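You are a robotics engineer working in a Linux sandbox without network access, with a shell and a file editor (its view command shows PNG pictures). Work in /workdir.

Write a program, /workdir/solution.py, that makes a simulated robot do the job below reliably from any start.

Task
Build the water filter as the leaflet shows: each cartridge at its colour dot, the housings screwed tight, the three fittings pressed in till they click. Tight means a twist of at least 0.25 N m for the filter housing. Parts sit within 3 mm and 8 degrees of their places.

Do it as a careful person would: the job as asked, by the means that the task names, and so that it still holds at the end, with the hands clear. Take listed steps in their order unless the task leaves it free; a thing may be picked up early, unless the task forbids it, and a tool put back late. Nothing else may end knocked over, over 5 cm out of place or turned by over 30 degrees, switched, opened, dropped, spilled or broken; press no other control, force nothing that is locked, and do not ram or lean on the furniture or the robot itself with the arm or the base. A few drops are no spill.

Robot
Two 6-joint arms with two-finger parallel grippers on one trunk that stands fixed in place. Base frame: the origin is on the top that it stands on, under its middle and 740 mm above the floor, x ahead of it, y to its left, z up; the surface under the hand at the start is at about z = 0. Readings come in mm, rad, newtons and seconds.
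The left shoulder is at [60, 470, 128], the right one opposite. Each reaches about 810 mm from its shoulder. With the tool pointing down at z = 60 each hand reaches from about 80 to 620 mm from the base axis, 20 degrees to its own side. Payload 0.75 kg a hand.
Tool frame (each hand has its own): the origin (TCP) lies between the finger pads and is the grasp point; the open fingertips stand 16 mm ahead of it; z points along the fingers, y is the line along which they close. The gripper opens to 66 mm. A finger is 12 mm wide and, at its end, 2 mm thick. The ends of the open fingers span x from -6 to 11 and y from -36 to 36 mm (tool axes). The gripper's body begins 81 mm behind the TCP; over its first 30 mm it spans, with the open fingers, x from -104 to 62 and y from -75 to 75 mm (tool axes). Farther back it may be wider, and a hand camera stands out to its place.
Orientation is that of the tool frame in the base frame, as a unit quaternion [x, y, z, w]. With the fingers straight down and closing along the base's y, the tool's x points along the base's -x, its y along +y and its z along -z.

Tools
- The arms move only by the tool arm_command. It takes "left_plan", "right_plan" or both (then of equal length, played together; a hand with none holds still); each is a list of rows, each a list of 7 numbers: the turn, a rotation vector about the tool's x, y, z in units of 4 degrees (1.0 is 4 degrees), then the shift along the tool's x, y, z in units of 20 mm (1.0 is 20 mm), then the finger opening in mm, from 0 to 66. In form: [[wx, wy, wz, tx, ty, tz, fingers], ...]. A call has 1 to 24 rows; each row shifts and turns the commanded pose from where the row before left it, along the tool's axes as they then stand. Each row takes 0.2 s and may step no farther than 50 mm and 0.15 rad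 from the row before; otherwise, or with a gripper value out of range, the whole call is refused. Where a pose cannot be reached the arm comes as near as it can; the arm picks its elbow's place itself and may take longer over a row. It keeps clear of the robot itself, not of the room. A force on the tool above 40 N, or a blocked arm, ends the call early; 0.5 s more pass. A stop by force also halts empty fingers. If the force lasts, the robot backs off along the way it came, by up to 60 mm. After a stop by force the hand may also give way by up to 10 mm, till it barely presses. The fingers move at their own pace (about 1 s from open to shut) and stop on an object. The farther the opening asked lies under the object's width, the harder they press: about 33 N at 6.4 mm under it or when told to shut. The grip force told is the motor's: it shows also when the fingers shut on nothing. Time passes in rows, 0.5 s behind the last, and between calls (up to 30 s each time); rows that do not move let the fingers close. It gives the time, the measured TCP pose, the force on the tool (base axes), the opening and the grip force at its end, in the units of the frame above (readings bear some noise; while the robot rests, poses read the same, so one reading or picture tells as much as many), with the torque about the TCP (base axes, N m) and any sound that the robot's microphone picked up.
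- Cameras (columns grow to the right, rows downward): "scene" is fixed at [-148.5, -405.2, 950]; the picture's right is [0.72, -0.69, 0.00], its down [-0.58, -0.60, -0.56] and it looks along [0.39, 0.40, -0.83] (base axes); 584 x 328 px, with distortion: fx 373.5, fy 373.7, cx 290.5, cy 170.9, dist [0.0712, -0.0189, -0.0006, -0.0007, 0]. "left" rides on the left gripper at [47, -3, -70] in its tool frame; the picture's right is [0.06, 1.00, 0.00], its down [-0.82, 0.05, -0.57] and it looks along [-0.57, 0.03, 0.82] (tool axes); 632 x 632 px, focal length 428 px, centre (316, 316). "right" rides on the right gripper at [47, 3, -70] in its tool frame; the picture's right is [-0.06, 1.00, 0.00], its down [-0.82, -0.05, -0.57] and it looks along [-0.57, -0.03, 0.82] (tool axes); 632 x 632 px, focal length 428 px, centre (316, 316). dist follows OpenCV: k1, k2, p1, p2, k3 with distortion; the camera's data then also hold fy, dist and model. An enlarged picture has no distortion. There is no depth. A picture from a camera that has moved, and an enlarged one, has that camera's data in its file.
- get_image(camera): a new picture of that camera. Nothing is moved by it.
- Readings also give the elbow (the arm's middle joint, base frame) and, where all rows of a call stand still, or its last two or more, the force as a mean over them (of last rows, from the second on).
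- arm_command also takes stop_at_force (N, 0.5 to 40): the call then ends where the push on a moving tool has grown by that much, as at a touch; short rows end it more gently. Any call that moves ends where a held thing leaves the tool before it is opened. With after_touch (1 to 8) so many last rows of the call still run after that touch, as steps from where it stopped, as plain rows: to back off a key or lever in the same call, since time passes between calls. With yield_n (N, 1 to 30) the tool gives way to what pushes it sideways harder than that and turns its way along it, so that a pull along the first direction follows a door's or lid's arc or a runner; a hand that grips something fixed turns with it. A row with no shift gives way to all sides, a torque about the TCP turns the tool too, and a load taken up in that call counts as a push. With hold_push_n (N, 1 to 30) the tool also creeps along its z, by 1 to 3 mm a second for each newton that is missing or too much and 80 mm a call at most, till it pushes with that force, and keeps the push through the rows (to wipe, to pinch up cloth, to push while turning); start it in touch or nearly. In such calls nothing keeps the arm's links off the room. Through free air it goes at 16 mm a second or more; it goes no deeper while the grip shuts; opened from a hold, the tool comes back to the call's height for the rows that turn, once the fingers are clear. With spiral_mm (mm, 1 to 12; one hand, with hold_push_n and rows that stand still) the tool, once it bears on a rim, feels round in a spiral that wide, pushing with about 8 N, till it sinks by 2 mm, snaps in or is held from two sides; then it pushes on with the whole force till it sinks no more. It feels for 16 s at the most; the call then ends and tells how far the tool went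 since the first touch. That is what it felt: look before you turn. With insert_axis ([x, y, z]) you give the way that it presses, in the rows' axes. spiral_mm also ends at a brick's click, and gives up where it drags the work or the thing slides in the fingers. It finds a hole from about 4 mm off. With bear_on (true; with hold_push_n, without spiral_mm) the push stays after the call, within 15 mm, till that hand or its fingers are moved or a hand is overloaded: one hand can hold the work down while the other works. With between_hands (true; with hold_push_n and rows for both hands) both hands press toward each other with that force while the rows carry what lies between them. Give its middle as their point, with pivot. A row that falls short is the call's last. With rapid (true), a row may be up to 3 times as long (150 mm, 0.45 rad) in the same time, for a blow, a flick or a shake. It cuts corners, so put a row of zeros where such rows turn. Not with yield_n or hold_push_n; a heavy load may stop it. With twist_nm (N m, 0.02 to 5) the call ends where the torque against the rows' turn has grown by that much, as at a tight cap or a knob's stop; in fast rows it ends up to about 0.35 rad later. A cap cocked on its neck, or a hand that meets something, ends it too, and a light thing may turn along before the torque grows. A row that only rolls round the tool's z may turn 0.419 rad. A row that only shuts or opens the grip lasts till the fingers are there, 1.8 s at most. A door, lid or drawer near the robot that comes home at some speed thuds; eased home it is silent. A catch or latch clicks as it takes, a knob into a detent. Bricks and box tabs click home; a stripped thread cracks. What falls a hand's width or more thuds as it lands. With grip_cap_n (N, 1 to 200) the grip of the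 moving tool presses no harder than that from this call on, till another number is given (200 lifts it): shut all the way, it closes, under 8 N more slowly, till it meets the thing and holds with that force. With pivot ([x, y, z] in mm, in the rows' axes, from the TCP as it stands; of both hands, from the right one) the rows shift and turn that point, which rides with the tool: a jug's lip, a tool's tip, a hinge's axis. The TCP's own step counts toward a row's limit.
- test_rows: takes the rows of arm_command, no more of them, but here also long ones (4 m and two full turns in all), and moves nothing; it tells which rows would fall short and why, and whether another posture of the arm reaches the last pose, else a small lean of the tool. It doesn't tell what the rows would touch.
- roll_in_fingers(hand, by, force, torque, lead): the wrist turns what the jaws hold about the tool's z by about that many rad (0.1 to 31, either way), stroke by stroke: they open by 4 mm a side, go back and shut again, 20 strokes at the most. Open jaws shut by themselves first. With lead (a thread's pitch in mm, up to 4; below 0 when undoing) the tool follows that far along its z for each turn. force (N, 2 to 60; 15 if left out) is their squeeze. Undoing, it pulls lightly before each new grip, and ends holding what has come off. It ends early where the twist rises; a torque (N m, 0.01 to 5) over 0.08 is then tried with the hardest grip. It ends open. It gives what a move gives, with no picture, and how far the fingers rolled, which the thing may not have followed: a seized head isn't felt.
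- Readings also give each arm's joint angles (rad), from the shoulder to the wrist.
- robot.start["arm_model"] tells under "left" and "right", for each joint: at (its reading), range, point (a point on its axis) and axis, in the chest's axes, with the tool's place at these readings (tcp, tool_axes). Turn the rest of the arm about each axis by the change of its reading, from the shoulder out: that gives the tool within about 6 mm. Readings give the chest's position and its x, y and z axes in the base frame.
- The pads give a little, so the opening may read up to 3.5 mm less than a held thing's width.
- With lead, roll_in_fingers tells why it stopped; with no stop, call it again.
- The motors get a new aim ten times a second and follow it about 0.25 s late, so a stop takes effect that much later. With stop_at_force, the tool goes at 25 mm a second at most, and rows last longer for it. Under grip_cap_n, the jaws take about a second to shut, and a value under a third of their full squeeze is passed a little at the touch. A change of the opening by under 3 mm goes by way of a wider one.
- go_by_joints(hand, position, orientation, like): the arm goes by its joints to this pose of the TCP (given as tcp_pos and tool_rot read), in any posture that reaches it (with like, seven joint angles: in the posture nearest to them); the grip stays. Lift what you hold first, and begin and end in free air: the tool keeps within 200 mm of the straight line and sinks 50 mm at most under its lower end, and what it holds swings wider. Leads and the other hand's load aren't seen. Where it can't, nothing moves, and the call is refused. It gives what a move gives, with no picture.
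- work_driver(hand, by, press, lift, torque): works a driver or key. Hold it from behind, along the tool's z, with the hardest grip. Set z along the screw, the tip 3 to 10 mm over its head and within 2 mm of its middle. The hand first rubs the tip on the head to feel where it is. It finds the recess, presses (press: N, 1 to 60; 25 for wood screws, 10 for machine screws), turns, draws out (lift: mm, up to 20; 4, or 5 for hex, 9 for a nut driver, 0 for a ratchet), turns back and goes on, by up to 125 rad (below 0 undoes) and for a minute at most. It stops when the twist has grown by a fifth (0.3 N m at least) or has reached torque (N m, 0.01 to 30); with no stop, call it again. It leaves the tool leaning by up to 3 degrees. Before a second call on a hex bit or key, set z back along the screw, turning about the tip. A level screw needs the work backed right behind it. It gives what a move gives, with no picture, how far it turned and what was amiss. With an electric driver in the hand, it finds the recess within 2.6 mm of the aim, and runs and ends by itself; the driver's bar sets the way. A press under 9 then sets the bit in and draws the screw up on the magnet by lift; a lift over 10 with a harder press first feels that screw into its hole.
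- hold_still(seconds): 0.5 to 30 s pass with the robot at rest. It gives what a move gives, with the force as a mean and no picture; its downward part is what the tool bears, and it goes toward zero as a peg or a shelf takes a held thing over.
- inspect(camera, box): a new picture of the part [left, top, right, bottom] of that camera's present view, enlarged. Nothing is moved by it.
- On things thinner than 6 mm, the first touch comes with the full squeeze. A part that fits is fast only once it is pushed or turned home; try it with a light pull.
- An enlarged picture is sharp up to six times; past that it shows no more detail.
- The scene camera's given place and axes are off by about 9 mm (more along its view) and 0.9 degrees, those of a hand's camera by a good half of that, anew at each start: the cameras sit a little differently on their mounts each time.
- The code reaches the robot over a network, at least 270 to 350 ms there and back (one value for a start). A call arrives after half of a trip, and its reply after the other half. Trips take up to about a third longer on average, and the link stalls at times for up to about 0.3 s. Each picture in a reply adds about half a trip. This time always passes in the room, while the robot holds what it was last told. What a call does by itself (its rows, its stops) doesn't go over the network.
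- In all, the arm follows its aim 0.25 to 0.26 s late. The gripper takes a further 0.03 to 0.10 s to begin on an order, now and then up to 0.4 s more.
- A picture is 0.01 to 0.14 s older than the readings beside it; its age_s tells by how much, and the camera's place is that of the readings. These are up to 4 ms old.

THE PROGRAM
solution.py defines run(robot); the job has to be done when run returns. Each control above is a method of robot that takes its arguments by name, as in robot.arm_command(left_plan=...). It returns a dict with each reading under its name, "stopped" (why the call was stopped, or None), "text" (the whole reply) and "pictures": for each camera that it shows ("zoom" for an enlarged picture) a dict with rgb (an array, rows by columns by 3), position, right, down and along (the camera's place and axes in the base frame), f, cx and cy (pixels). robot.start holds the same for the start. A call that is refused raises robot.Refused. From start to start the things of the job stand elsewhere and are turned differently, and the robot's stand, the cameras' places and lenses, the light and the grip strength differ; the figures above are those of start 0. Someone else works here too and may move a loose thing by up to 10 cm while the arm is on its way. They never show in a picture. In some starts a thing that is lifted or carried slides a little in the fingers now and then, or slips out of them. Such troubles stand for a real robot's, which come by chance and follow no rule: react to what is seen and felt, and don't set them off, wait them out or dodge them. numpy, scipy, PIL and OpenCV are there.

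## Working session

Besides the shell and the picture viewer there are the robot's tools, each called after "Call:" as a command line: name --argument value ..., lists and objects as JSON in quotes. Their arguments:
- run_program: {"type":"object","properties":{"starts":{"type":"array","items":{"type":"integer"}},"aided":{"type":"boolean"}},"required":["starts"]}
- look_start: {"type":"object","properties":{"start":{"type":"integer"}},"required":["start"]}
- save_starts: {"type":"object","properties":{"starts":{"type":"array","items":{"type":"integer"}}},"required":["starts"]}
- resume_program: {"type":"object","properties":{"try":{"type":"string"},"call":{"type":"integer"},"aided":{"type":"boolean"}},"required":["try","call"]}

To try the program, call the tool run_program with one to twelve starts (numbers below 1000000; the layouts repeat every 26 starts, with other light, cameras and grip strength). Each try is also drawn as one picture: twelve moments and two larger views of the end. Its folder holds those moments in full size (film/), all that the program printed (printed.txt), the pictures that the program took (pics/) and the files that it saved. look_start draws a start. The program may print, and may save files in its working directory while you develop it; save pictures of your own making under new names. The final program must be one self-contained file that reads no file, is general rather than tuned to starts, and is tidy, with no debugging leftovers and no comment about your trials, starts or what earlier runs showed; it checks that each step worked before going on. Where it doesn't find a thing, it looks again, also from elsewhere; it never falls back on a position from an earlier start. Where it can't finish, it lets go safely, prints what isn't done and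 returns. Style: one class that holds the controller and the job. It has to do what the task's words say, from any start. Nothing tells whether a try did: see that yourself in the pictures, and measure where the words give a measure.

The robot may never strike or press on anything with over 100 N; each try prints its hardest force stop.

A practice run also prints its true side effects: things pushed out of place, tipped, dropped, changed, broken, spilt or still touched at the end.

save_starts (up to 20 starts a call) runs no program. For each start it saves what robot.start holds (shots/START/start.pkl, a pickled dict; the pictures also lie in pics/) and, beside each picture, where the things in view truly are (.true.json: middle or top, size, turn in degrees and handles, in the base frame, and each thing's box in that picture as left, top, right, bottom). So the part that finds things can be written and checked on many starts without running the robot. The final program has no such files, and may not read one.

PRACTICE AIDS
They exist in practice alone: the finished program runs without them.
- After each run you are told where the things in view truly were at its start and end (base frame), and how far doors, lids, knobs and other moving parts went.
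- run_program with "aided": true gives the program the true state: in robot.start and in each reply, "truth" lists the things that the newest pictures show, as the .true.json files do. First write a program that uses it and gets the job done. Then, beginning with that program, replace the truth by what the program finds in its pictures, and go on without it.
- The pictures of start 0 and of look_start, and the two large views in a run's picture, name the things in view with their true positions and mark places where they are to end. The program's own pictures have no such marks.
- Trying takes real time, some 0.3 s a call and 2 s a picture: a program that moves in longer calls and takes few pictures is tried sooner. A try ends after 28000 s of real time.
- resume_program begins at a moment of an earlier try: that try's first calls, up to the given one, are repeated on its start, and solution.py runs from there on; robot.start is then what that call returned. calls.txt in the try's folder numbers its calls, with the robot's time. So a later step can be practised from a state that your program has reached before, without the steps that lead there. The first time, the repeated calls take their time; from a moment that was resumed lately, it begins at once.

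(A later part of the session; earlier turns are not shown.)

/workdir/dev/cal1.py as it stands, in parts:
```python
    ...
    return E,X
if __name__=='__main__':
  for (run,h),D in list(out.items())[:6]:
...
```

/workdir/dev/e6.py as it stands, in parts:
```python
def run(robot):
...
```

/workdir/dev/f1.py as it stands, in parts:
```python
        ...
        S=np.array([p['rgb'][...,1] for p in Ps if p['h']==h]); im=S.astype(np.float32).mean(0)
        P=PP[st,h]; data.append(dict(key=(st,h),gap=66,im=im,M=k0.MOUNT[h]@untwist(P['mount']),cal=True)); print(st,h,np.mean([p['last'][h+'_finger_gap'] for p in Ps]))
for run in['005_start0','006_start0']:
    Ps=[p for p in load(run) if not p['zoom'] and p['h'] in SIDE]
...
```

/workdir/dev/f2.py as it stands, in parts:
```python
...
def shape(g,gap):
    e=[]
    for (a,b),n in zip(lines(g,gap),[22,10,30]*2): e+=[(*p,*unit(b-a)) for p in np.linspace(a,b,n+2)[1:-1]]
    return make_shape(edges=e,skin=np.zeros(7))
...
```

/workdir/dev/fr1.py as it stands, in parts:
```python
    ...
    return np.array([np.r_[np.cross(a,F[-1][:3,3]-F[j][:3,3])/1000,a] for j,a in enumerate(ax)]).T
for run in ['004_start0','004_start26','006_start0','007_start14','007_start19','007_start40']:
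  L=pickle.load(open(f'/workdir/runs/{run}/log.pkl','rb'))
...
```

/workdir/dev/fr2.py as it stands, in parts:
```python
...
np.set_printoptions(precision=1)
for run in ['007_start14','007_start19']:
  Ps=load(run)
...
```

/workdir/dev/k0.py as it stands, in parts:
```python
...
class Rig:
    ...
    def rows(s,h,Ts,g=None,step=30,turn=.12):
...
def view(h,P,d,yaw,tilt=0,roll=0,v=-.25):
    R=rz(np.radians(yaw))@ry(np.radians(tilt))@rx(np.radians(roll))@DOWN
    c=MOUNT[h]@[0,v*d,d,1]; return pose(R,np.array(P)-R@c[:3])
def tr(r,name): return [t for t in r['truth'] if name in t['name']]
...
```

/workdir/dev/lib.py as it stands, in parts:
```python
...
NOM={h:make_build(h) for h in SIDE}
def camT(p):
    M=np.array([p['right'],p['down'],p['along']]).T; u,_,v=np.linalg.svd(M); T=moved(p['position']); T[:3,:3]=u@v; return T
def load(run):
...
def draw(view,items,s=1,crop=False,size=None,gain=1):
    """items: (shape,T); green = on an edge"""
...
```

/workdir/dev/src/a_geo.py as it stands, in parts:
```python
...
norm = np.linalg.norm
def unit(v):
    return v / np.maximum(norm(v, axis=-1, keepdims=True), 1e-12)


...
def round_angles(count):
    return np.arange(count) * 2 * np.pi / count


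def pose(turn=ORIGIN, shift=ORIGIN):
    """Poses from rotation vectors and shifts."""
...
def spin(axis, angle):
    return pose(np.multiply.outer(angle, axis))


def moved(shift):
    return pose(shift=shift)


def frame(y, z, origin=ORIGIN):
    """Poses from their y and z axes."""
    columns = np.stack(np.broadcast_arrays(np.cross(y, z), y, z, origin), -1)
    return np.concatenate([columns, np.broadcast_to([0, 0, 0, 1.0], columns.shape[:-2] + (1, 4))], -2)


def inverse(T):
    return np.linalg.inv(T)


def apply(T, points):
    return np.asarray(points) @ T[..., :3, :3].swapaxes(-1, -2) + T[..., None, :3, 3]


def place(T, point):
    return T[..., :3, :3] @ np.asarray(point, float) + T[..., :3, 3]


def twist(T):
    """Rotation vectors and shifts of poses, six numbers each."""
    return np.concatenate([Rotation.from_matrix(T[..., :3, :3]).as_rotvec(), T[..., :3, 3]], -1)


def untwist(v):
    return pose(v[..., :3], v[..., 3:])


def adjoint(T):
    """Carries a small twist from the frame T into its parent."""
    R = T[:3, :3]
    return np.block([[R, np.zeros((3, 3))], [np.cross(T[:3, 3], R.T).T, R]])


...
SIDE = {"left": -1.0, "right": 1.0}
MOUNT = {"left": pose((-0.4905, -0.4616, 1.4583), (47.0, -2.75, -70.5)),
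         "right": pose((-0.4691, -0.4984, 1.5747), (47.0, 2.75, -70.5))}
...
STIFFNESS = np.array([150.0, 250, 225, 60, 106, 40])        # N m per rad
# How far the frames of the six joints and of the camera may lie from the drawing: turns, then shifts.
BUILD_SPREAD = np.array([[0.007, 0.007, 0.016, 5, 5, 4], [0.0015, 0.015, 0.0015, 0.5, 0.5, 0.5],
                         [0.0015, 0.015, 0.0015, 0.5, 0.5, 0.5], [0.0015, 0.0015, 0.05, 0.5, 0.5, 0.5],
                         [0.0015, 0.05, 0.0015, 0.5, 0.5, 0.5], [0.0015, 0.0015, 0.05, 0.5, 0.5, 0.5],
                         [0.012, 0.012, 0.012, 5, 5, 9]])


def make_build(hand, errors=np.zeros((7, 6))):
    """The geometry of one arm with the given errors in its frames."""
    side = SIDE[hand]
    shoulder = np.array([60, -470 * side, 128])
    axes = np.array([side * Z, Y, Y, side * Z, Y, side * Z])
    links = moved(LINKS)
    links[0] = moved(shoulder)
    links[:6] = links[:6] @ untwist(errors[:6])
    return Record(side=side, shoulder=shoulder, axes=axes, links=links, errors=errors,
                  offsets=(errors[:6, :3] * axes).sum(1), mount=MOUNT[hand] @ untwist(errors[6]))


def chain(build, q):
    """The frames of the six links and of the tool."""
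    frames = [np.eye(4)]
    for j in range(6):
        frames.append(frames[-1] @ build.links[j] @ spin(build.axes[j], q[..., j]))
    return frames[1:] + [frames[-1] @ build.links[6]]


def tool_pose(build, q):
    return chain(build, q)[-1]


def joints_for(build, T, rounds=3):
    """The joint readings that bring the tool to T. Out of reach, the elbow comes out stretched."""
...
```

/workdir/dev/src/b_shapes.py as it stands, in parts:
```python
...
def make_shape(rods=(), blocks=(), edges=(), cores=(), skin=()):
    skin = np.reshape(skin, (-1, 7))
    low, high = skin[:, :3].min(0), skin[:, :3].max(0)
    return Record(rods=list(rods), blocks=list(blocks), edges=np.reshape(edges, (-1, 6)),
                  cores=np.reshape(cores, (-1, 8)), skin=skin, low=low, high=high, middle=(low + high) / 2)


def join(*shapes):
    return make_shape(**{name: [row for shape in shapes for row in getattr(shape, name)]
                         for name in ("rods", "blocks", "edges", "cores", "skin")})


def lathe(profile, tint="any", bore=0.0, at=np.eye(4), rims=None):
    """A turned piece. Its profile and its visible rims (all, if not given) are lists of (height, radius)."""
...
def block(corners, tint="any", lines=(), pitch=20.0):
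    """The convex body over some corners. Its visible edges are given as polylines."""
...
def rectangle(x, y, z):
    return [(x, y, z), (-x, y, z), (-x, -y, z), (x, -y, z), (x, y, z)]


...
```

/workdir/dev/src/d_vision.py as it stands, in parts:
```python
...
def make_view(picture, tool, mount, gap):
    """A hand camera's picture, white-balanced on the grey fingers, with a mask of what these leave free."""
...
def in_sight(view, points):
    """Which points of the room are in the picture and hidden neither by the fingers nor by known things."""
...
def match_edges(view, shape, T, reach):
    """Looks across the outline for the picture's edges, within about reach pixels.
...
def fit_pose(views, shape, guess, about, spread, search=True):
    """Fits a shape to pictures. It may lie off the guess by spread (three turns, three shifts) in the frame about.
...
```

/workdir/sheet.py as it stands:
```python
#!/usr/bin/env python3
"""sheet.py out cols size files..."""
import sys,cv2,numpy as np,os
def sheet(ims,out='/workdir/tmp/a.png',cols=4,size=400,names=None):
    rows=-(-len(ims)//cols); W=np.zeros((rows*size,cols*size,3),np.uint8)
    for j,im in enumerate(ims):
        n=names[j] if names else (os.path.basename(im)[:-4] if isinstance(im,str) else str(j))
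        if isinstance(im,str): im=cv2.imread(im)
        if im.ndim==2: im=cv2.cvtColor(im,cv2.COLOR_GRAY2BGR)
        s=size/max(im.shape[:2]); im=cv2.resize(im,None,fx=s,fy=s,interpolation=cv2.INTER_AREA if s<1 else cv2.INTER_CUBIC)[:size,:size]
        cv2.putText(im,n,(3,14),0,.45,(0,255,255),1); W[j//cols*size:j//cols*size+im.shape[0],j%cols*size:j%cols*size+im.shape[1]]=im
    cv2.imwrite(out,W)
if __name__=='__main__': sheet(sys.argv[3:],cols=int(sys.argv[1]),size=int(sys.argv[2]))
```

View /workdir/tmp/a.png

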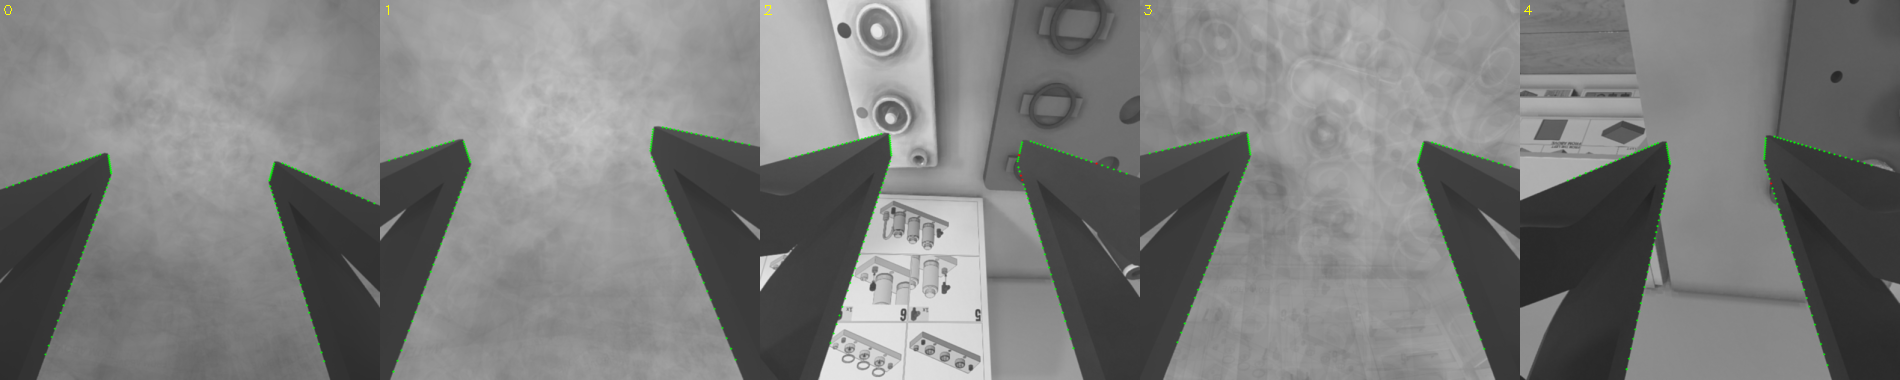

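```bash
cd /workdir/dev && python3 - <<'EOF'
s=open('src/a_geo.py').read()
s=s.replace("""# How far the frames of the six joints and of the camera may lie from the drawing: turns, then shifts.""","""# How far the frames of the six joints, the tool and the camera may lie from the drawing: turns, then shifts.""")
s=s.replace("""                         [0.012, 0.012, 0.012, 5, 5, 9]])""","""                         [0.003, 0.003, 0.001, 0.5, 0.5, 0.2], [0.012, 0.012, 0.012, 5, 5, 9]])""")
s=s.replace("errors=np.zeros((7, 6))","errors=0 * BUILD_SPREAD").replace("    links[:6] = links[:6] @ untwist(errors[:6])\n","").replace("links=links, errors","links=links @ untwist(errors[:7]), errors").replace("untwist(errors[6])","untwist(errors[7])")
s+='''def calibrate(sightings, base):
    """Both arms' builds and the base's pose that best explain sightings of the base and of the fingers.

    A sighting has the hand, its joint readings (None for the fingers), the thing's pose in the camera's frame and
    the weights of a twist in the thing's frame. Also gives each sighting's miss in standard deviations.
    """
    spread = np.r_[BUILD_SPREAD.ravel(), BUILD_SPREAD.ravel(), 1e-5, 1e-5, 1, 300, 300, 1e-3]
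    state, misses = np.zeros(len(spread)), np.zeros(len(sightings))
    for round_ in range(7):
        values = (state * spread).reshape(-1, 6)
        builds = {hand: make_build(hand, values[8 * k:8 * k + 8]) for k, hand in enumerate(SIDE)}
        placed = base @ untwist(values[-1])
        normal, pull = np.eye(len(state)), -state
        for i, sighting in enumerate(sightings):
            build, first = builds[sighting.hand], 8 * list(SIDE).index(sighting.hand)
            J, frames, thing = np.zeros((6, len(values), 6)), {7: build.mount}, np.eye(4)
            if sighting.q is not None:
                frames = dict(enumerate(np.array([np.eye(4)] + chain(build, sighting.q)) @ [*build.links, build.mount]))
                J[:, -1], thing = -np.eye(6), placed
            for k, F in frames.items():
                J[:, first + k] = adjoint(inverse(thing) @ F)
            J = sighting.weights @ J.reshape(6, -1) * spread
            miss = sighting.weights @ twist(inverse(thing) @ frames[7] @ sighting.pose)
            misses[i] = norm(miss)
            trust = 1 / (1 + misses[i] ** 2 / 25) if round_ > 1 else 1
            normal, pull = normal + trust * J.T @ J, pull - trust * J.T @ miss
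        state = state + np.linalg.solve(normal, pull)
    return builds, placed, misses


'''
open('src/a_geo.py','w').write(s)
EOF
cat > src/c_parts.py <<'EOF'
FINGER_CORNERS = np.array(box((-1.6, 8.3), (0, 2), (16,)) + box((-15.5, 16), (3.5, 19), (-20,))
                          + box((-22, 24), (5, 27), (-35,)) + box((-27, 28), (6.5, 29), (-50,)), float)
FINGER_EDGES = np.array([[(15.3, 17.8, -20), (8.3, 2.0, 16)], [(8.3, 0, 16), (-1.55, 0, 16)],
                         [(-1.55, 0, 16), (-24.0, 6.2, -45)]])


def finger_outline(gap):
    lines = [(line + gap / 2 * Y) * (1, sign, 1) for line in FINGER_EDGES for sign in (-1, 1)]
    return make_shape(edges=[(*p, *unit(b - a)) for a, b in lines for p in np.linspace(a, b, 20)[1:-1]], skin=[0] * 7)

EOF
cat > dims.py <<'EOF'
from lib import *
def base(g):
    S=[block(box((-165,165),(-50,50),(0,27))+box((-163,163),(-48,48),(30,)),'white')]
    for x in(-85,0,85):
        S+=[lathe([(30,g['no']),(g['nc'],g['no']),(g['nz'],g['nt'])],bore=g['ni'],at=moved(x*X),rims=[(30,g['nb']),(g['nc'],g['no']),(g['nz'],g['ni'])]),
            lathe([(30,g['sr']),(g['sc'],g['sr']),(52,4.2)],at=moved(x*X),rims=[(g['sc'],g['sr'])]),
            lathe([(30,g['dr']),(g['dz'],g['dr'])],at=moved((x,g['dy'],0)),rims=[(g['dz'],g['dr'])])]
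    for k,(x,y) in zip('brs',[(-145,0),(145,-28),(145,28)]):
        S+=[lathe([(30,g[k+'R']),(g[k+'Z'],g[k+'R'])],bore=5,at=moved((x,y,0)))]
    return join(*S)
GB=dict(no=22.,nb=22.,nc=44.3,nz=46.,nt=20.4,ni=18.2,sr=6.,sc=50.,dr=6.9,dz=30.2,dy=-38.,bR=10.,rR=9.,sR=11.,bZ=43.5,rZ=43.5,sZ=43.5)
def allrows(shape,eye):
    centre, axis, radius, slope = np.split(shape.cores, [3, 6, 7], axis=1)
    along = ((eye - centre) * axis).sum(1, keepdims=True); across = eye - centre - along * axis
    cosine = (radius + slope * along) / np.maximum(norm(across, axis=1, keepdims=True), 1e-6); rows = [shape.edges[:,:3]]
    for sign in (-1, 1):
        rows.append(centre + radius * (cosine * unit(across) + sign * np.sqrt(np.maximum(1 - cosine ** 2, 0)) * np.cross(axis, unit(across))))
    return np.concatenate(rows)
from scipy.spatial import cKDTree
def fitdims(fn,g,obs,fixed=(),reaches=(4,3,2,1.5,1.2),prior=2.):
    """obs: list of dict(views,T,spread); poses free with the given spread about the object"""
    keys=[k for k in g if k not in fixed]; g=dict(g)
    for o in obs: o.setdefault('T0',o['T'])
    for reach in reaches:
        g={k:v+1.3e-5 for k,v in g.items()}; S=fn(g); Sd=[fn(dict(g,**{k:g[k]+1e-6})) for k in keys]; D=[]
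        for o in obs:
            A=[];B=[];M=[]; o['F']=F=moved(place(o['T0'],S.middle))
            for v in o['views']:
                P,G,m,f=match_edges(v,S,o['T'],reach*(v.focal/428.4)**.7); P,G,m=P[f],G[f],m[f]
                if not len(P): continue
                k=(428.4/v.focal)**.7; G=G*k; m=m*k
                eye=place(inverse(o['T']),v.camera[:3,3]); R=allrows(S,eye); i=cKDTree(apply(o['T'],R)).query(P)[1]
                A.append(np.array([(((allrows(s,eye)-R)[i]*1e6)@o['T'][:3,:3].T*G).sum(1) for s in Sd]).T); B.append(np.c_[np.cross(P,G),G]@adjoint(F)*o['spread']); M.append(m)
            D.append([np.concatenate(x) for x in(A,B,M)]+[twist(inverse(F)@o['T']@inverse(o['T0'])@F)/o['spread']] if A else None)
        n=len(keys); x=np.zeros(n+6*len(obs))
        for it in range(4):
            H=np.eye(len(x)); H[:n,:n]/=prior**2; b=0*x; res=[]
            for j,d in enumerate(D):
                if d is None: continue
                A,B,m,off=d; ix=np.r_[:n,n+6*j:n+6*j+6]; J=np.c_[A,B]; r=m-J@x[ix]; w=1/(1+(r/(.4*reach))**2); H[np.ix_(ix,ix)]+=(J.T*w)@J; b[ix]+=(J.T*w)@m; b[ix[n:]]-=off; res.append(r)
            x=np.linalg.solve(H,b)
        for k,d in zip(keys,x): g[k]+=d
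        for j,o in enumerate(obs): o['T']=o['F']@untwist(x[n+6*j:n+6*j+6]*o['spread'])@inverse(o['F'])@o['T']
    sd=np.sqrt(np.diag(inverse(H)))
    print(' '.join(f'{k}={g[k]:.2f}({s:.2f})' for k,s in zip(keys,sd)),'res',np.median(abs(np.concatenate(res))).round(2))
    return g
def sighting(h,q,view,f,floor):
    A=adjoint(f.pose); C=inverse(A.T@f.information@A+np.diag([10]*3+[1e-4]*3))*.5+np.diag(np.repeat(floor,3))**2
    return Record(hand=h,q=q,pose=inverse(view.camera)@f.pose,weights=np.linalg.cholesky(inverse(C)).T)
def calrun(run,S,nmax=99):
    Ps=[p for p in load(run) if p['h'] in SIDE]; tr={}
    for p in Ps:
        for t in p['truth'] or []: tr.setdefault((t['name'],tuple(np.round(np.array(t['centre'])/8))),t)
    b=[t for t in tr.values() if 'base' in t['name']][0]; B=pose(Z*np.radians(b['yaw']),[*b['centre'][:2],0]); builds=NOM; Sg=[]
    for p in Ps: p['q']=joints_for(NOM[p['h']],camT(p)@inverse(MOUNT[p['h']]),1); p['gap']=p['last'][p['h']+'_finger_gap']
    Q=[p for p in Ps if not p['zoom'] and p['gap']>60]
    for h in SIDE:
        V=[make_view(p,np.eye(4),MOUNT[h],66) for p in Q if p['h']==h][:5]
        for v in V: v.free=np.pad(np.ones((620,620),bool),6)
        f=fit_pose(V,finger_outline(66),np.eye(4),MOUNT[h],BUILD_SPREAD[7]); Sg.append(sighting(h,None,V[0],f,(.003,.1))); print('fingers',f.quality)
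    builds,B,_=calibrate(Sg,B)
    for h in SIDE:
        n=0
        for p in Q:
            if p['h']!=h or n>=nmax: continue
            v=make_view(p,tool_pose(builds[h],p['q']),builds[h].mount,66)
            k=1/(1+n)
            f=max([fit_pose([v],S,B,moved(place(B,30*Z)),np.array([.03,.03,.05,25,25,10])*max(kk,.1)) for kk in((k,k*2,k*.7,k*1.4) if n<5 else (k,))],key=lambda f:f.quality)
            if f.quality>.55 and f.count>150:
                Sg.append(sighting(h,p['q'],v,f,(.0005,.15))); builds,B,m=calibrate(Sg,B); n+=1
            print(f'{f.quality:.2f}',end=' ')
        print()
    print(m.round(0),twist(B),b['centre'],b['yaw'])
    return dict(builds={h:builds[h].errors for h in SIDE},B=B,truth=list(tr.values()))
if __name__=='__main__':
    S=base(GB); out={}
    for run in['006_start0','007_start14','007_start19','007_start40']:
        t=time.time(); out[run]=calrun(run,S); print(time.time()-t)
    pickle.dump(out,open('../tmp/cal2.pkl','wb'))
EOF
python3 dims.py
```

```text
fingers 0.975
fingers 0.982
0.76 0.76 0.84 0.79 0.77 0.73 0.80 0.70 0.71 0.73 0.60 0.68 0.72 0.92 0.73 0.00 0.00 0.00 
0.00 0.72 0.73 0.73 0.77 0.78 0.00 0.00 0.79 0.73 0.00 0.00 0.00 0.00 0.00 0.00 
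[1. 1. 2. 1. 1. 2. 2. 1. 1. 1. 1. 1. 1. 2. 1. 1. 2. 1. 1. 1. 1.] [  0.    -0.     0.08 303.58  75.49   0.  ] [303.0, 78.0, 26.0] 5.0
11.038618803024292
fingers 0.9907407407407407
fingers 0.974
0.75 0.78 0.84 0.75 0.81 0.74 0.84 0.75 0.74 0.72 0.78 0.78 0.83 0.77 0.78 0.75 0.84 0.76 0.79 0.86 0.84 0.76 0.83 0.77 0.70 0.75 0.79 0.82 0.70 0.83 0.71 0.80 0.76 0.76 0.72 0.75 
0.81 0.76 0.75 0.74 0.82 0.76 0.73 0.71 0.79 0.83 0.67 0.74 0.72 0.72 0.81 0.73 0.75 0.83 0.79 0.73 0.80 0.76 0.69 0.77 0.70 0.73 0.77 0.80 0.76 0.69 0.70 0.75 0.69 0.78 0.75 0.81 
[1. 1. 3. 2. 2. 2. 1. 2. 2. 1. 2. 1. 2. 1. 2. 1. 2. 1. 2. 1. 2. 1. 2. 2. 1. 2. 1. 2. 1. 1. 9. 1. 3. 1. 1. 2. 1. 1. 3. 2. 2. 4. 4. 3. 2. 1. 1. 1. 2. 2. 1. 1. 1. 3. 2. 2. 2. 1. 2. 1. 2. 4. 1. 1. 1. 1.
 1. 2. 1. 2. 2. 1. 2. 1.] [  0.     0.     0.12 278.96  30.19  -0.  ] [273.0, 28.0, 26.0] 6.0
26.71842908859253
fingers 0.9861386138613861
fingers 0.98989898989899
0.88 0.77 0.74 0.81 0.68 0.79 0.69 0.78 0.84 0.73 0.74 0.67 0.79 0.79 0.68 0.85 0.77 0.84 0.71 0.67 0.71 0.86 0.71 0.74 0.82 0.80 0.85 0.75 0.82 0.74 0.74 0.82 0.80 0.73 0.80 0.79 
0.75 0.79 0.78 0.65 0.72 0.78 0.78 0.73 0.73 0.73 0.79 0.64 0.71 0.79 0.71 0.73 0.74 0.74 0.71 0.72 0.73 0.80 0.76 0.76 0.73 0.80 0.78 0.68 0.74 0.73 0.82 0.68 0.74 0.74 0.73 0.69 
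[1. 1. 3. 5. 2. 1. 2. 1. 1. 2. 2. 1. 1. 2. 2. 3. 1. 2. 3. 1. 3. 2. 1. 2. 2. 1. 3. 2. 2. 2. 2. 1. 1. 2. 1. 1. 2. 3. 2. 5. 1. 2. 2. 2. 3. 2. 2. 2. 3. 1. 3. 2. 1. 4. 3. 1. 1. 2. 5. 3. 1. 2. 1. 1. 1. 3.
 3. 2. 2. 2. 1. 1. 2. 2.] [ -0.     0.    -1.94 276.87  -6.72  -0.  ] [273.0, -7.0, 26.0] -111.0
26.605626821517944
fingers 0.9905660377358491
fingers 0.9862068965517241
0.76 0.76 0.87 0.74 0.82 0.72 0.84 0.76 0.75 0.71 0.76 0.77 0.82 0.76 0.79 0.77 0.78 0.73 0.79 0.88 0.83 0.76 0.81 0.77 0.73 0.79 0.77 0.81 0.70 0.83 0.71 0.79 0.77 0.78 0.75 0.72 
0.83 0.78 0.75 0.71 0.83 0.74 0.73 0.73 0.83 0.86 0.68 0.76 0.73 0.70 0.85 0.73 0.77 0.84 0.78 0.77 0.82 0.78 0.71 0.80 0.72 0.71 0.77 0.79 0.77 0.69 0.74 0.69 0.71 0.81 0.75 0.84 
[1. 1. 3. 2. 2. 2. 1. 2. 1. 1. 1. 1. 2. 2. 2. 1. 2. 1. 1. 2. 1. 1. 2. 1. 2. 1. 1. 2. 1. 2. 8. 1. 2. 1. 2. 1. 1. 2. 2. 1. 2. 4. 4. 2. 2. 1. 2. 2. 2. 1. 2. 1. 2. 5. 2. 1. 2. 2. 2. 1. 2. 4. 2. 1. 2. 1.
 1. 2. 2. 1. 2. 1. 2. 1.] [  0.     0.     0.12 277.67  29.63  -0.  ] [273.0, 28.0, 26.0] 7.0
26.1391179561615
```

```bash
cd /workdir/dev && cat > d2.py <<'EOF'
from dims import *
CAL=pickle.load(open('../tmp/cal2.pkl','rb'))
def views(run,step=1,only=None):
    c=CAL[run]; builds={h:make_build(h,e) for h,e in c['builds'].items()}; out=[]
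    for p in [p for p in load(run) if p['h'] in SIDE and p['last'][p['h']+'_finger_gap']>60][::step]:
        if only and not only(p): continue
        h=p['h']; q=joints_for(NOM[h],camT(p)@inverse(MOUNT[h]),1); v=make_view(p,tool_pose(builds[h],q),builds[h].mount,66); v.name=run[-2:]+p['name']; v.run=run; v.zoom=p['zoom']
        if v.zoom: v.image=cv2.GaussianBlur(p['rgb'].astype(np.float32),(0,0),1)
        out.append(v)
    return out
def base(g):
    e=g['e']; S=[block(box((-165,165),(-50,50),(g['z0'],g['z1']))+box((-165+e,165-e),(-50+e,50-e),(g['z2'],)),'white',[rectangle(165-e,50-e,g['z2']),rectangle(165,50,g['z0'])])]
    for x in(-85,0,85):
        S+=[lathe([(30,g['no']),(g['nc'],g['no']),(g['nz'],g['nt'])],bore=g['ni'],at=moved(x*X),rims=[(30,g['nb']),(g['nc'],g['no']),(g['nz'],g['ni'])]),
            lathe([(30,g['sr']),(g['sc'],g['sr']),(g['sz'],g['st'])],at=moved(x*X),rims=[(g['sc'],g['sr']),(g['sz'],g['st'])]),
            lathe([(29,g['dr']),(g['dz'],g['dr'])],at=moved((x,g['dy'],0)),rims=[(g['dz'],g['dr'])])]
    for k,(x,y) in zip('brs',[(-145,0),(145,-28),(145,28)]):
        S+=[lathe([(30,g[k+'R']),(g[k+'Z'],g[k+'R'])],bore=g[k+'H'],at=moved((x,y,0)),rims=[(30,g[k+'R']),(g[k+'Z'],g[k+'R']),(g[k+'Z'],g[k+'H'])])]
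    return join(*S)
if __name__=='__main__':
    g=dict(GB,e=1.2,z0=1.5,z1=27,z2=29.3,sz=52.,st=4.2,bH=6.,rH=6.,sH=6.); S=base(g); obs=[]
    for run in['006_start0','007_start14','007_start19']:
        for v in views(run,1 if run[2]=='6' else 4):
            B=CAL[run]['B']; f=fit_pose([v],S,B,B,[.002]*3+[.5]*3,False)
            if f.quality>.5 and f.count>80: obs.append(dict(views=[v],T=B,spread=np.array([.001]*3+[.3]*3)))
    g=fitdims(base,g,obs,fixed=['z1'],reaches=(2,1.5,1,1))
    o=[o for o in obs if o['views'][0].zoom]+obs[-2:]
    sheet([draw(o['views'][0],[(base(g),o['T'])],crop=not o['views'][0].zoom,size=632) for o in o],cols=3,size=632)
EOF
python3 d2.py
```

```text
no=21.84(0.01) nb=22.00(0.02) nc=45.43(0.04) nz=45.87(0.03) nt=20.40(2.00) ni=18.19(0.01) sr=6.51(0.01) sc=51.93(0.04) dr=6.82(0.01) dz=30.14(0.05) dy=-38.03(0.02) bR=9.81(0.02) rR=8.83(0.02) sR=10.54(0.04) bZ=43.91(0.06) rZ=43.79(0.07) sZ=43.26(0.08) e=1.03(0.02) z0=2.38(0.08) z2=28.41(0.04) sz=54.09(0.06) st=4.48(0.02) bH=6.55(0.04) rH=5.54(0.05) sH=6.25(0.08) res 0.19
```

View /workdir/tmp/a.png

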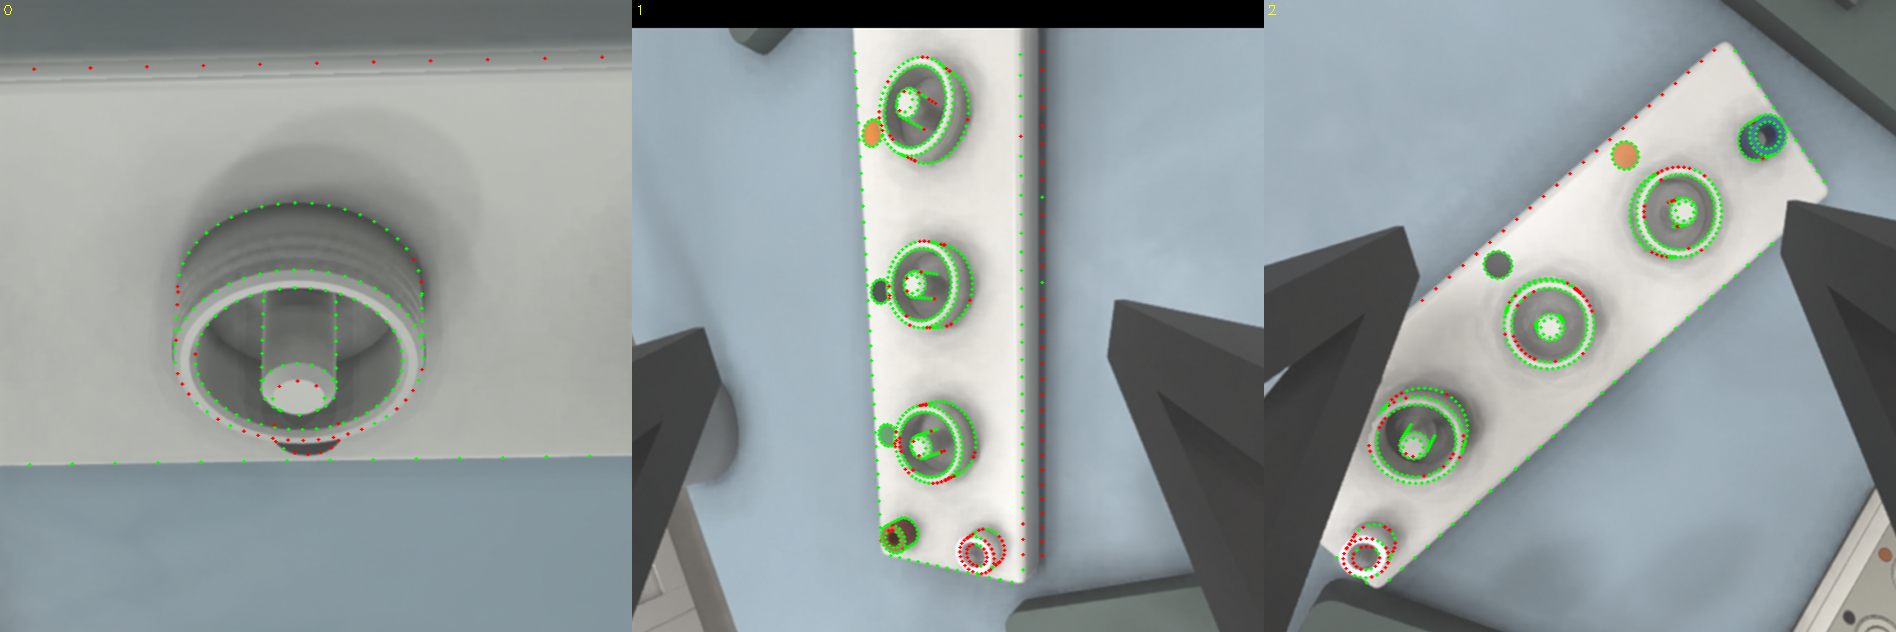

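```bash
cd /workdir/dev && cat > d3.py <<'EOF'
from d2 import *
def seal(g): return lathe([(0,g['r']),(g['h'],g['r'])],'black',bore=g['i'],rims=[(0,g['r']),(g['h'],g['r']),(g['h'],g['i']),(0,g['i'])])
def cart(g): return lathe([(0,g['r']),(100,g['r'])],bore=g['b'],rims=[(g['a1'],g['r']),(g['a2'],g['r']),(g['a3'],g['r']),(g['a4'],g['r']),(g['tz'],g['tr']),(g['bz'],g['b'])])
def hous(g): return join(lathe([(0,g['r']),(g['c'],g['r'])],bore=g['i'],rims=[(0,g['r']),(g['c'],g['r']),(g['c'],g['i'])]),
    lathe([(g['z1'],g['r1']),(g['z2'],g['r1']),(g['z3'],g['r3'])],rims=[(g['z1'],g['r1']),(g['z2'],g['r1'])]),lathe([(g['z3'],g['k']),(g['z4'],g['k']),(120,g['kt'])]))
def elbow(g): return join(lathe([(0,g['s']-1),(1.5,g['s']),(g['z1'],g['s'])],rims=[(0,g['s']-1)]),lathe([(g['z1'],g['r']),(g['z2'],g['r']),(g['h'],g['rt'])]),
    lathe([(8,g['b']),(g['l'],g['b'])],at=pose(X*np.pi/2,g['bz']*Z),rims=[(g['w'],g['b']),(g['l'],g['b'])]))
def stop(g): return join(lathe([(0,g['s']-1),(1.5,g['s']),(g['z1'],g['s'])],rims=[(0,g['s']-1)]),lathe([(g['z1'],g['r']),(g['z2'],g['r']),(32,g['rt'])]))
def spout(g):
    P=[np.array([0,0,g['z3']])]+[np.array([0,g['R']*(np.cos(a)-1),g['zh']+g['R']*np.sin(a)]) for a in np.linspace(0,np.pi,7)]; P.append(P[-1]-g['e']*Z)
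    return join(lathe([(0,g['s']-1),(1.5,g['s']),(g['z1'],g['s'])],rims=[(0,g['s']-1)]),lathe([(g['z1'],g['r']),(g['z2'],g['r']),(g['z3'],g['rt'])]),
       *[lathe([(0,g['t']),(norm(b-a),g['t'])],at=frame(X,unit(b-a),a),rims=[(norm(b-a),g['t'])]*(i==7)) for i,(a,b) in enumerate(zip(P,P[1:]))])
M={'seal':(seal,dict(r=27.5,i=23.2,h=5.)),'cartridge':(cart,dict(r=17.,b=7.,a1=3.,a2=8.,a3=92.,a4=97.,tz=99.97,tr=16.8,bz=97.)),
 'filter housing':(hous,dict(r=27.,c=18.,i=22.7,z1=96.,r1=26.,z2=101.,z3=104.,r3=23.,k=16.,z4=118.,kt=14.)),
 'elbow':(elbow,dict(s=5.,z1=14.,r=9.,z2=39.,h=42.,rt=6.,b=6.5,l=26.,w=23.,bz=31.)),'stopper':(stop,dict(s=4.,z1=14.,r=9.,z2=30.,rt=7.)),
 'spout':(spout,dict(s=6.,z1=14.,r=13.,z2=42.,z3=46.,rt=9.,t=5.,R=32.,zh=129.,e=10.))}
if __name__=='__main__':
  obs={k:[] for k in M}; ims=[]
  for run in['006_start0','007_start14','007_start19']:
    c=CAL[run]; b=[t for t in c['truth'] if 'base' in t['name']][0]; off=np.r_[c['B'][:2,3]-b['centre'][:2],2]
    V=views(run,1 if run[2]=='6' else 3)
    for t in c['truth']:
        k=[k for k in M if k in t['name'] and 'board' not in t['name']]
        if not k: continue
        k=k[0]; S=M[k][0](M[k][1]); C=np.array(t['centre'])+off
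        if t['tilt']>45: Ts=[moved(C)@spin(Z,a)@spin(Y,s*np.radians(t['tilt']))@moved(-S.middle) for a in np.radians(t['yaw'])+round_angles(4) for s in(1,-1)]
        else: Ts=[moved(C-S.middle)]
        W=[v for v in V if in_sight(v,apply(Ts[0],S.skin[::5,:3])).mean()>.7]; W.sort(key=lambda v:norm(v.camera[:3,3]-C)/v.focal**.5); W=W[:6]
        W0=[v for v in W if not v.zoom]
        if len(W0)<2: continue
        f=max([fit_pose(W0[:3],S,T,moved(C),[.02,.02,.1 if len(Ts)>1 else 1e-3,3,3,2]) for T in Ts],key=lambda f:f.quality)
        for v in V: v.fields={}
        print(run,t['name'],len(W),round(f.quality,2),place(f.pose,S.middle)-C+[0,0,2],t['yaw'],f.pose[:3,2],f.pose[2,0].round(2))
        if f.quality>.4: obs[k].append(dict(views=W,T=f.pose,spread=np.array([.05 if len(Ts)>1 else .004]*3+[3]*3)))
  for k in M:
    print(k); g=fitdims(*M[k],obs[k])
    for v in obs[k][0]['views'][:2]: ims.append(draw(v,[(M[k][0](g),obs[k][0]['T'])],crop=True,size=470))
  sheet(ims,cols=4,size=470)
EOF
python3 d3.py
```

```text
006_start0 housing seal 6 0.83 [1.5  0.18 0.15] -90.0 [-0.01 -0.    1.  ] 0.01
006_start0 orange filter cartridge 4 0.72 [ 3.03 -1.11  3.37] 147.0 [-0.02  0.    1.  ] 0.02
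006_start0 housing seal 6 0.72 [ 1.34 -0.73  0.27] -90.0 [0.   0.01 1.  ] -0.0
006_start0 black filter cartridge 4 0.87 [ 4.73 -2.25 -1.31] 16.0 [-0.    0.01  1.  ] 0.0
006_start0 housing seal 5 0.81 [ 1.67 -1.14 -0.08] -90.0 [-0.  0.  1.] 0.0
006_start0 green filter cartridge 2 0.81 [ 2.77 -0.49  3.24] -112.0 [ 0.01 -0.02  1.  ] -0.01
006_start0 filter housing 6 0.49 [-2.34  0.78  0.01] -136.0 [ 0.01 -0.    1.  ] -0.01
006_start0 filter housing 6 0.57 [-3.9  -1.59  0.36] -71.0 [ 0.01 -0.    1.  ] -0.01
006_start0 filter housing 6 0.54 [-3.41 -1.48 -0.76] 105.0 [ 0.   -0.01  1.  ] -0.0
006_start0 inlet elbow 6 0.66 [-1.24 -0.38  1.12] 63.0 [ 0.89 -0.46  0.01] -1.0
006_start0 filter spout 6 0.61 [-1.72  0.35  1.12] 101.0 [ 0.02  1.   -0.06] 1.0
006_start0 drain stopper 6 0.72 [-4.62  0.96 -0.54] -126.0 [-0.   -0.01  1.  ] 0.0
007_start14 housing seal 6 0.8 [-1.87 -1.42  1.24] -89.0 [-0.    0.01  1.  ] 0.0
007_start14 housing seal 6 0.75 [-2.35 -0.23  0.3 ] -89.0 [-0.  0.  1.] 0.0
007_start14 housing seal 5 0.85 [-2.35  1.63  1.  ] -89.0 [ 0. -0.  1.] -0.0
007_start14 green filter cartridge 3 0.68 [-3.63 -0.5   1.96] -89.0 [ 0.   -0.01  1.  ] -0.0
007_start14 drain stopper 4 0.85 [2.5  0.06 2.83] -91.0 [0.   0.01 1.  ] -0.0
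007_start19 housing seal 6 0.87 [-0.89  0.33  1.22] -92.0 [-0.    0.01  1.  ] 0.0
007_start19 housing seal 6 0.86 [-0.97  0.72  1.39] -92.0 [0. 0. 1.] -0.0
007_start19 housing seal 3 0.84 [-0.76  0.45  0.69] -92.0 [-0. -0.  1.] 0.0
007_start19 green filter cartridge 2 0.63 [ 0.32 -2.45  3.8 ] -92.0 [ 0.01 -0.02  1.  ] -0.01
007_start19 filter housing 2 0.59 [-0.36  1.7   3.37] -90.0 [0.   0.01 1.  ] -0.0
007_start19 filter housing 2 0.6 [-0.47  0.88  1.4 ] 0.0 [ 0.01 -0.02  1.  ] -0.01
007_start19 inlet elbow 4 0.46 [-1.96  1.05  2.85] 28.0 [ 0.46 -0.89  0.  ] -1.0
007_start19 drain stopper 3 0.82 [ 0.34 -0.5   1.9 ] 16.0 [-0.  0.  1.] 0.0
seal
r=27.50(0.02) i=22.98(0.02) h=4.00(0.05) res 0.39
cartridge
r=16.81(0.03) b=6.72(0.14) a1=8.48(0.71) a2=8.48(0.71) a3=92.43(0.70) a4=99.54(0.70) tz=99.43(0.70) tr=16.65(0.06) bz=98.47(0.72) res 0.23
filter housingTraceback (most recent call last):
  File "/workdir/dev/d3.py", line 36, in <module>
    print(k); g=fitdims(*M[k],obs[k])
                ~~~~~~~^^^^^^^^^^^^^^
  File "/workdir/dev/dims.py", line 33, in fitdims
    A.append(np.array([(((allrows(s,eye)-R)[i]*1e6)@o['T'][:3,:3].T*G).sum(1) for s in Sd]).T); B.append(np.c_[np.cross(P,G),G]@adjoint(F)*o['spread']); M.append(m)
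                          ~~~~~~~~~~~~~~^~
ValueError: operands could not be broadcast together with shapes (378,3) (380,3) 
```

View /workdir/tmp/a.png

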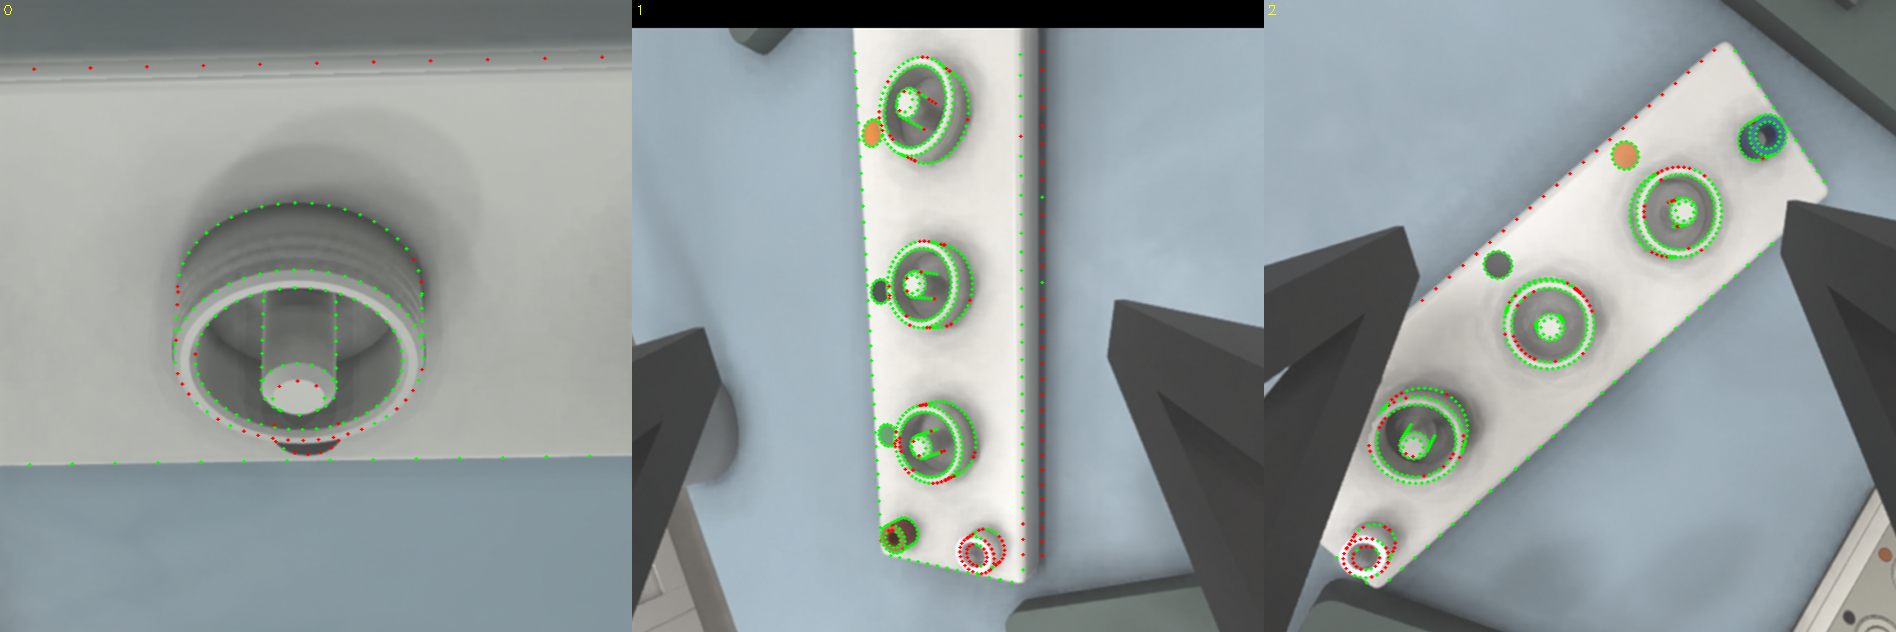

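```bash
cd /workdir/dev && sed -i 's/g={k:v+1.3e-5 for k,v in g.items()}/g={k:v+np.random.rand()*1e-2*(k in keys) for k,v in g.items()}/' dims.py && python3 - <<'EOF'
s=open('d3.py').read()
s=s.replace("if __name__=='__main__':\n","""if __name__=='__main__':
  if len(sys.argv)>1:
    S=base(dict(no=21.9,nb=22,nc=45.4,nz=45.9,nt=20.4,ni=18.2,sr=6.5,sc=51.9,dr=6.85,dz=30.15,dy=-38,bR=9.85,rR=8.85,sR=10.5,bZ=43.9,rZ=43.9,sZ=43.9,e=1.03,z0=2.4,z1=27,z2=28.4,sz=54,st=4.5,bH=6.5,rH=5.5,sH=7.5))
    for run in['006_start0','007_start14','007_start19']: CAL[run]=calrun(run,S)
    pickle.dump(CAL,open('../tmp/cal2.pkl','wb'))
""")
s=s.replace("        print(run,t['name']","        print('R',run[-2:],t['name']").replace(",t['yaw'],f.pose[:3,2],f.pose[2,0].round(2))",")")
s=s.replace("obs[k].append(dict(views=W,T=f.pose,spread=np.array([.05 if len(Ts)>1 else .004]*3+[3]*3)))","obs[k]+=[dict(views=[v],T=f.pose,spread=np.array([.02 if len(Ts)>1 else .003]*3+[.7]*3)) for v in W]")
open('d3.py','w').write(s)
EOF
python3 d3.py 1 | grep -v '^[0-9\[ ]'
```

```text
fingers 0.975
fingers 0.982
fingers 0.9907407407407407
fingers 0.974
fingers 0.9861386138613861
fingers 0.98989898989899
R t0 housing seal 6 0.84 [1.38 0.17 1.15]
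R t0 orange filter cartridge 4 0.82 [ 3.07 -1.12  2.83]
R t0 housing seal 6 0.72 [ 1.3  -0.64  1.32]
R t0 black filter cartridge 4 0.86 [ 4.92 -2.18  0.69]
R t0 housing seal 5 0.79 [ 1.69 -1.06  1.  ]
R t0 green filter cartridge 2 0.84 [ 2.46 -0.2   2.82]
R t0 filter housing 6 0.49 [-2.62  0.61  0.71]
R t0 filter housing 6 0.54 [-4.21 -1.52  0.66]
R t0 filter housing 6 0.59 [-3.31 -1.25 -1.17]
R t0 inlet elbow 6 0.68 [-1.3  -0.45  1.49]
R t0 filter spout 6 0.6 [-1.72  0.21  1.53]
R t0 drain stopper 6 0.76 [-4.87  1.07  0.07]
R 14 housing seal 6 0.82 [-1.88 -1.35  1.52]
R 14 housing seal 6 0.75 [-2.33 -0.24  0.64]
R 14 housing seal 5 0.86 [-2.36  1.41  1.46]
R 14 green filter cartridge 3 0.69 [-3.62 -0.98  2.32]
R 14 drain stopper 4 0.88 [ 2.45 -0.18  2.45]
R 19 housing seal 6 0.87 [-0.95  0.43  1.03]
R 19 housing seal 6 0.82 [-0.98  0.59  1.58]
R 19 housing seal 3 0.83 [-0.8   0.26  0.97]
R 19 green filter cartridge 2 0.6 [ 0.18 -2.12  3.51]
R 19 filter housing 2 0.61 [-0.56  1.6   3.59]
R 19 filter housing 2 0.59 [-0.29  0.44  1.29]
R 19 inlet elbow 4 0.55 [-0.29  0.13  2.36]
R 19 drain stopper 2 0.85 [ 0.01 -0.52  1.3 ]
seal
r=27.57(0.02) i=23.08(0.02) h=4.16(0.04) res 0.27
cartridge
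r=16.88(0.03) b=6.90(0.13) a1=8.38(0.26) a2=8.38(0.26) a3=92.38(0.22) a4=99.54(0.21) tz=99.52(0.21) tr=16.81(0.04) bz=98.35(0.27) res 0.12
filter housing
r=27.05(0.03) c=15.68(0.08) i=22.62(0.03) z1=98.26(0.07) r1=27.03(0.03) z2=101.91(0.06) z3=104.15(0.08) r3=25.54(2.00) k=17.01(0.03) z4=118.42(0.06) kt=15.53(0.03) res 0.2
elbow
s=4.94(0.08) z1=13.67(0.17) r=8.95(0.05) z2=38.66(0.18) h=41.57(0.18) rt=5.84(0.19) b=6.84(0.06) l=26.06(0.11) w=26.07(0.11) bz=31.52(0.18) res 0.29
stopper
s=3.74(0.14) z1=14.81(0.22) r=9.05(0.05) z2=29.90(0.15) rt=6.99(0.07) res 0.2
spout
s=5.86(0.11) z1=13.75(0.13) r=12.89(0.06) z2=39.62(0.16) z3=43.58(0.16) rt=8.76(0.21) t=4.72(0.03) R=31.87(0.07) zh=128.94(0.25) e=13.66(0.22) res 0.28
```

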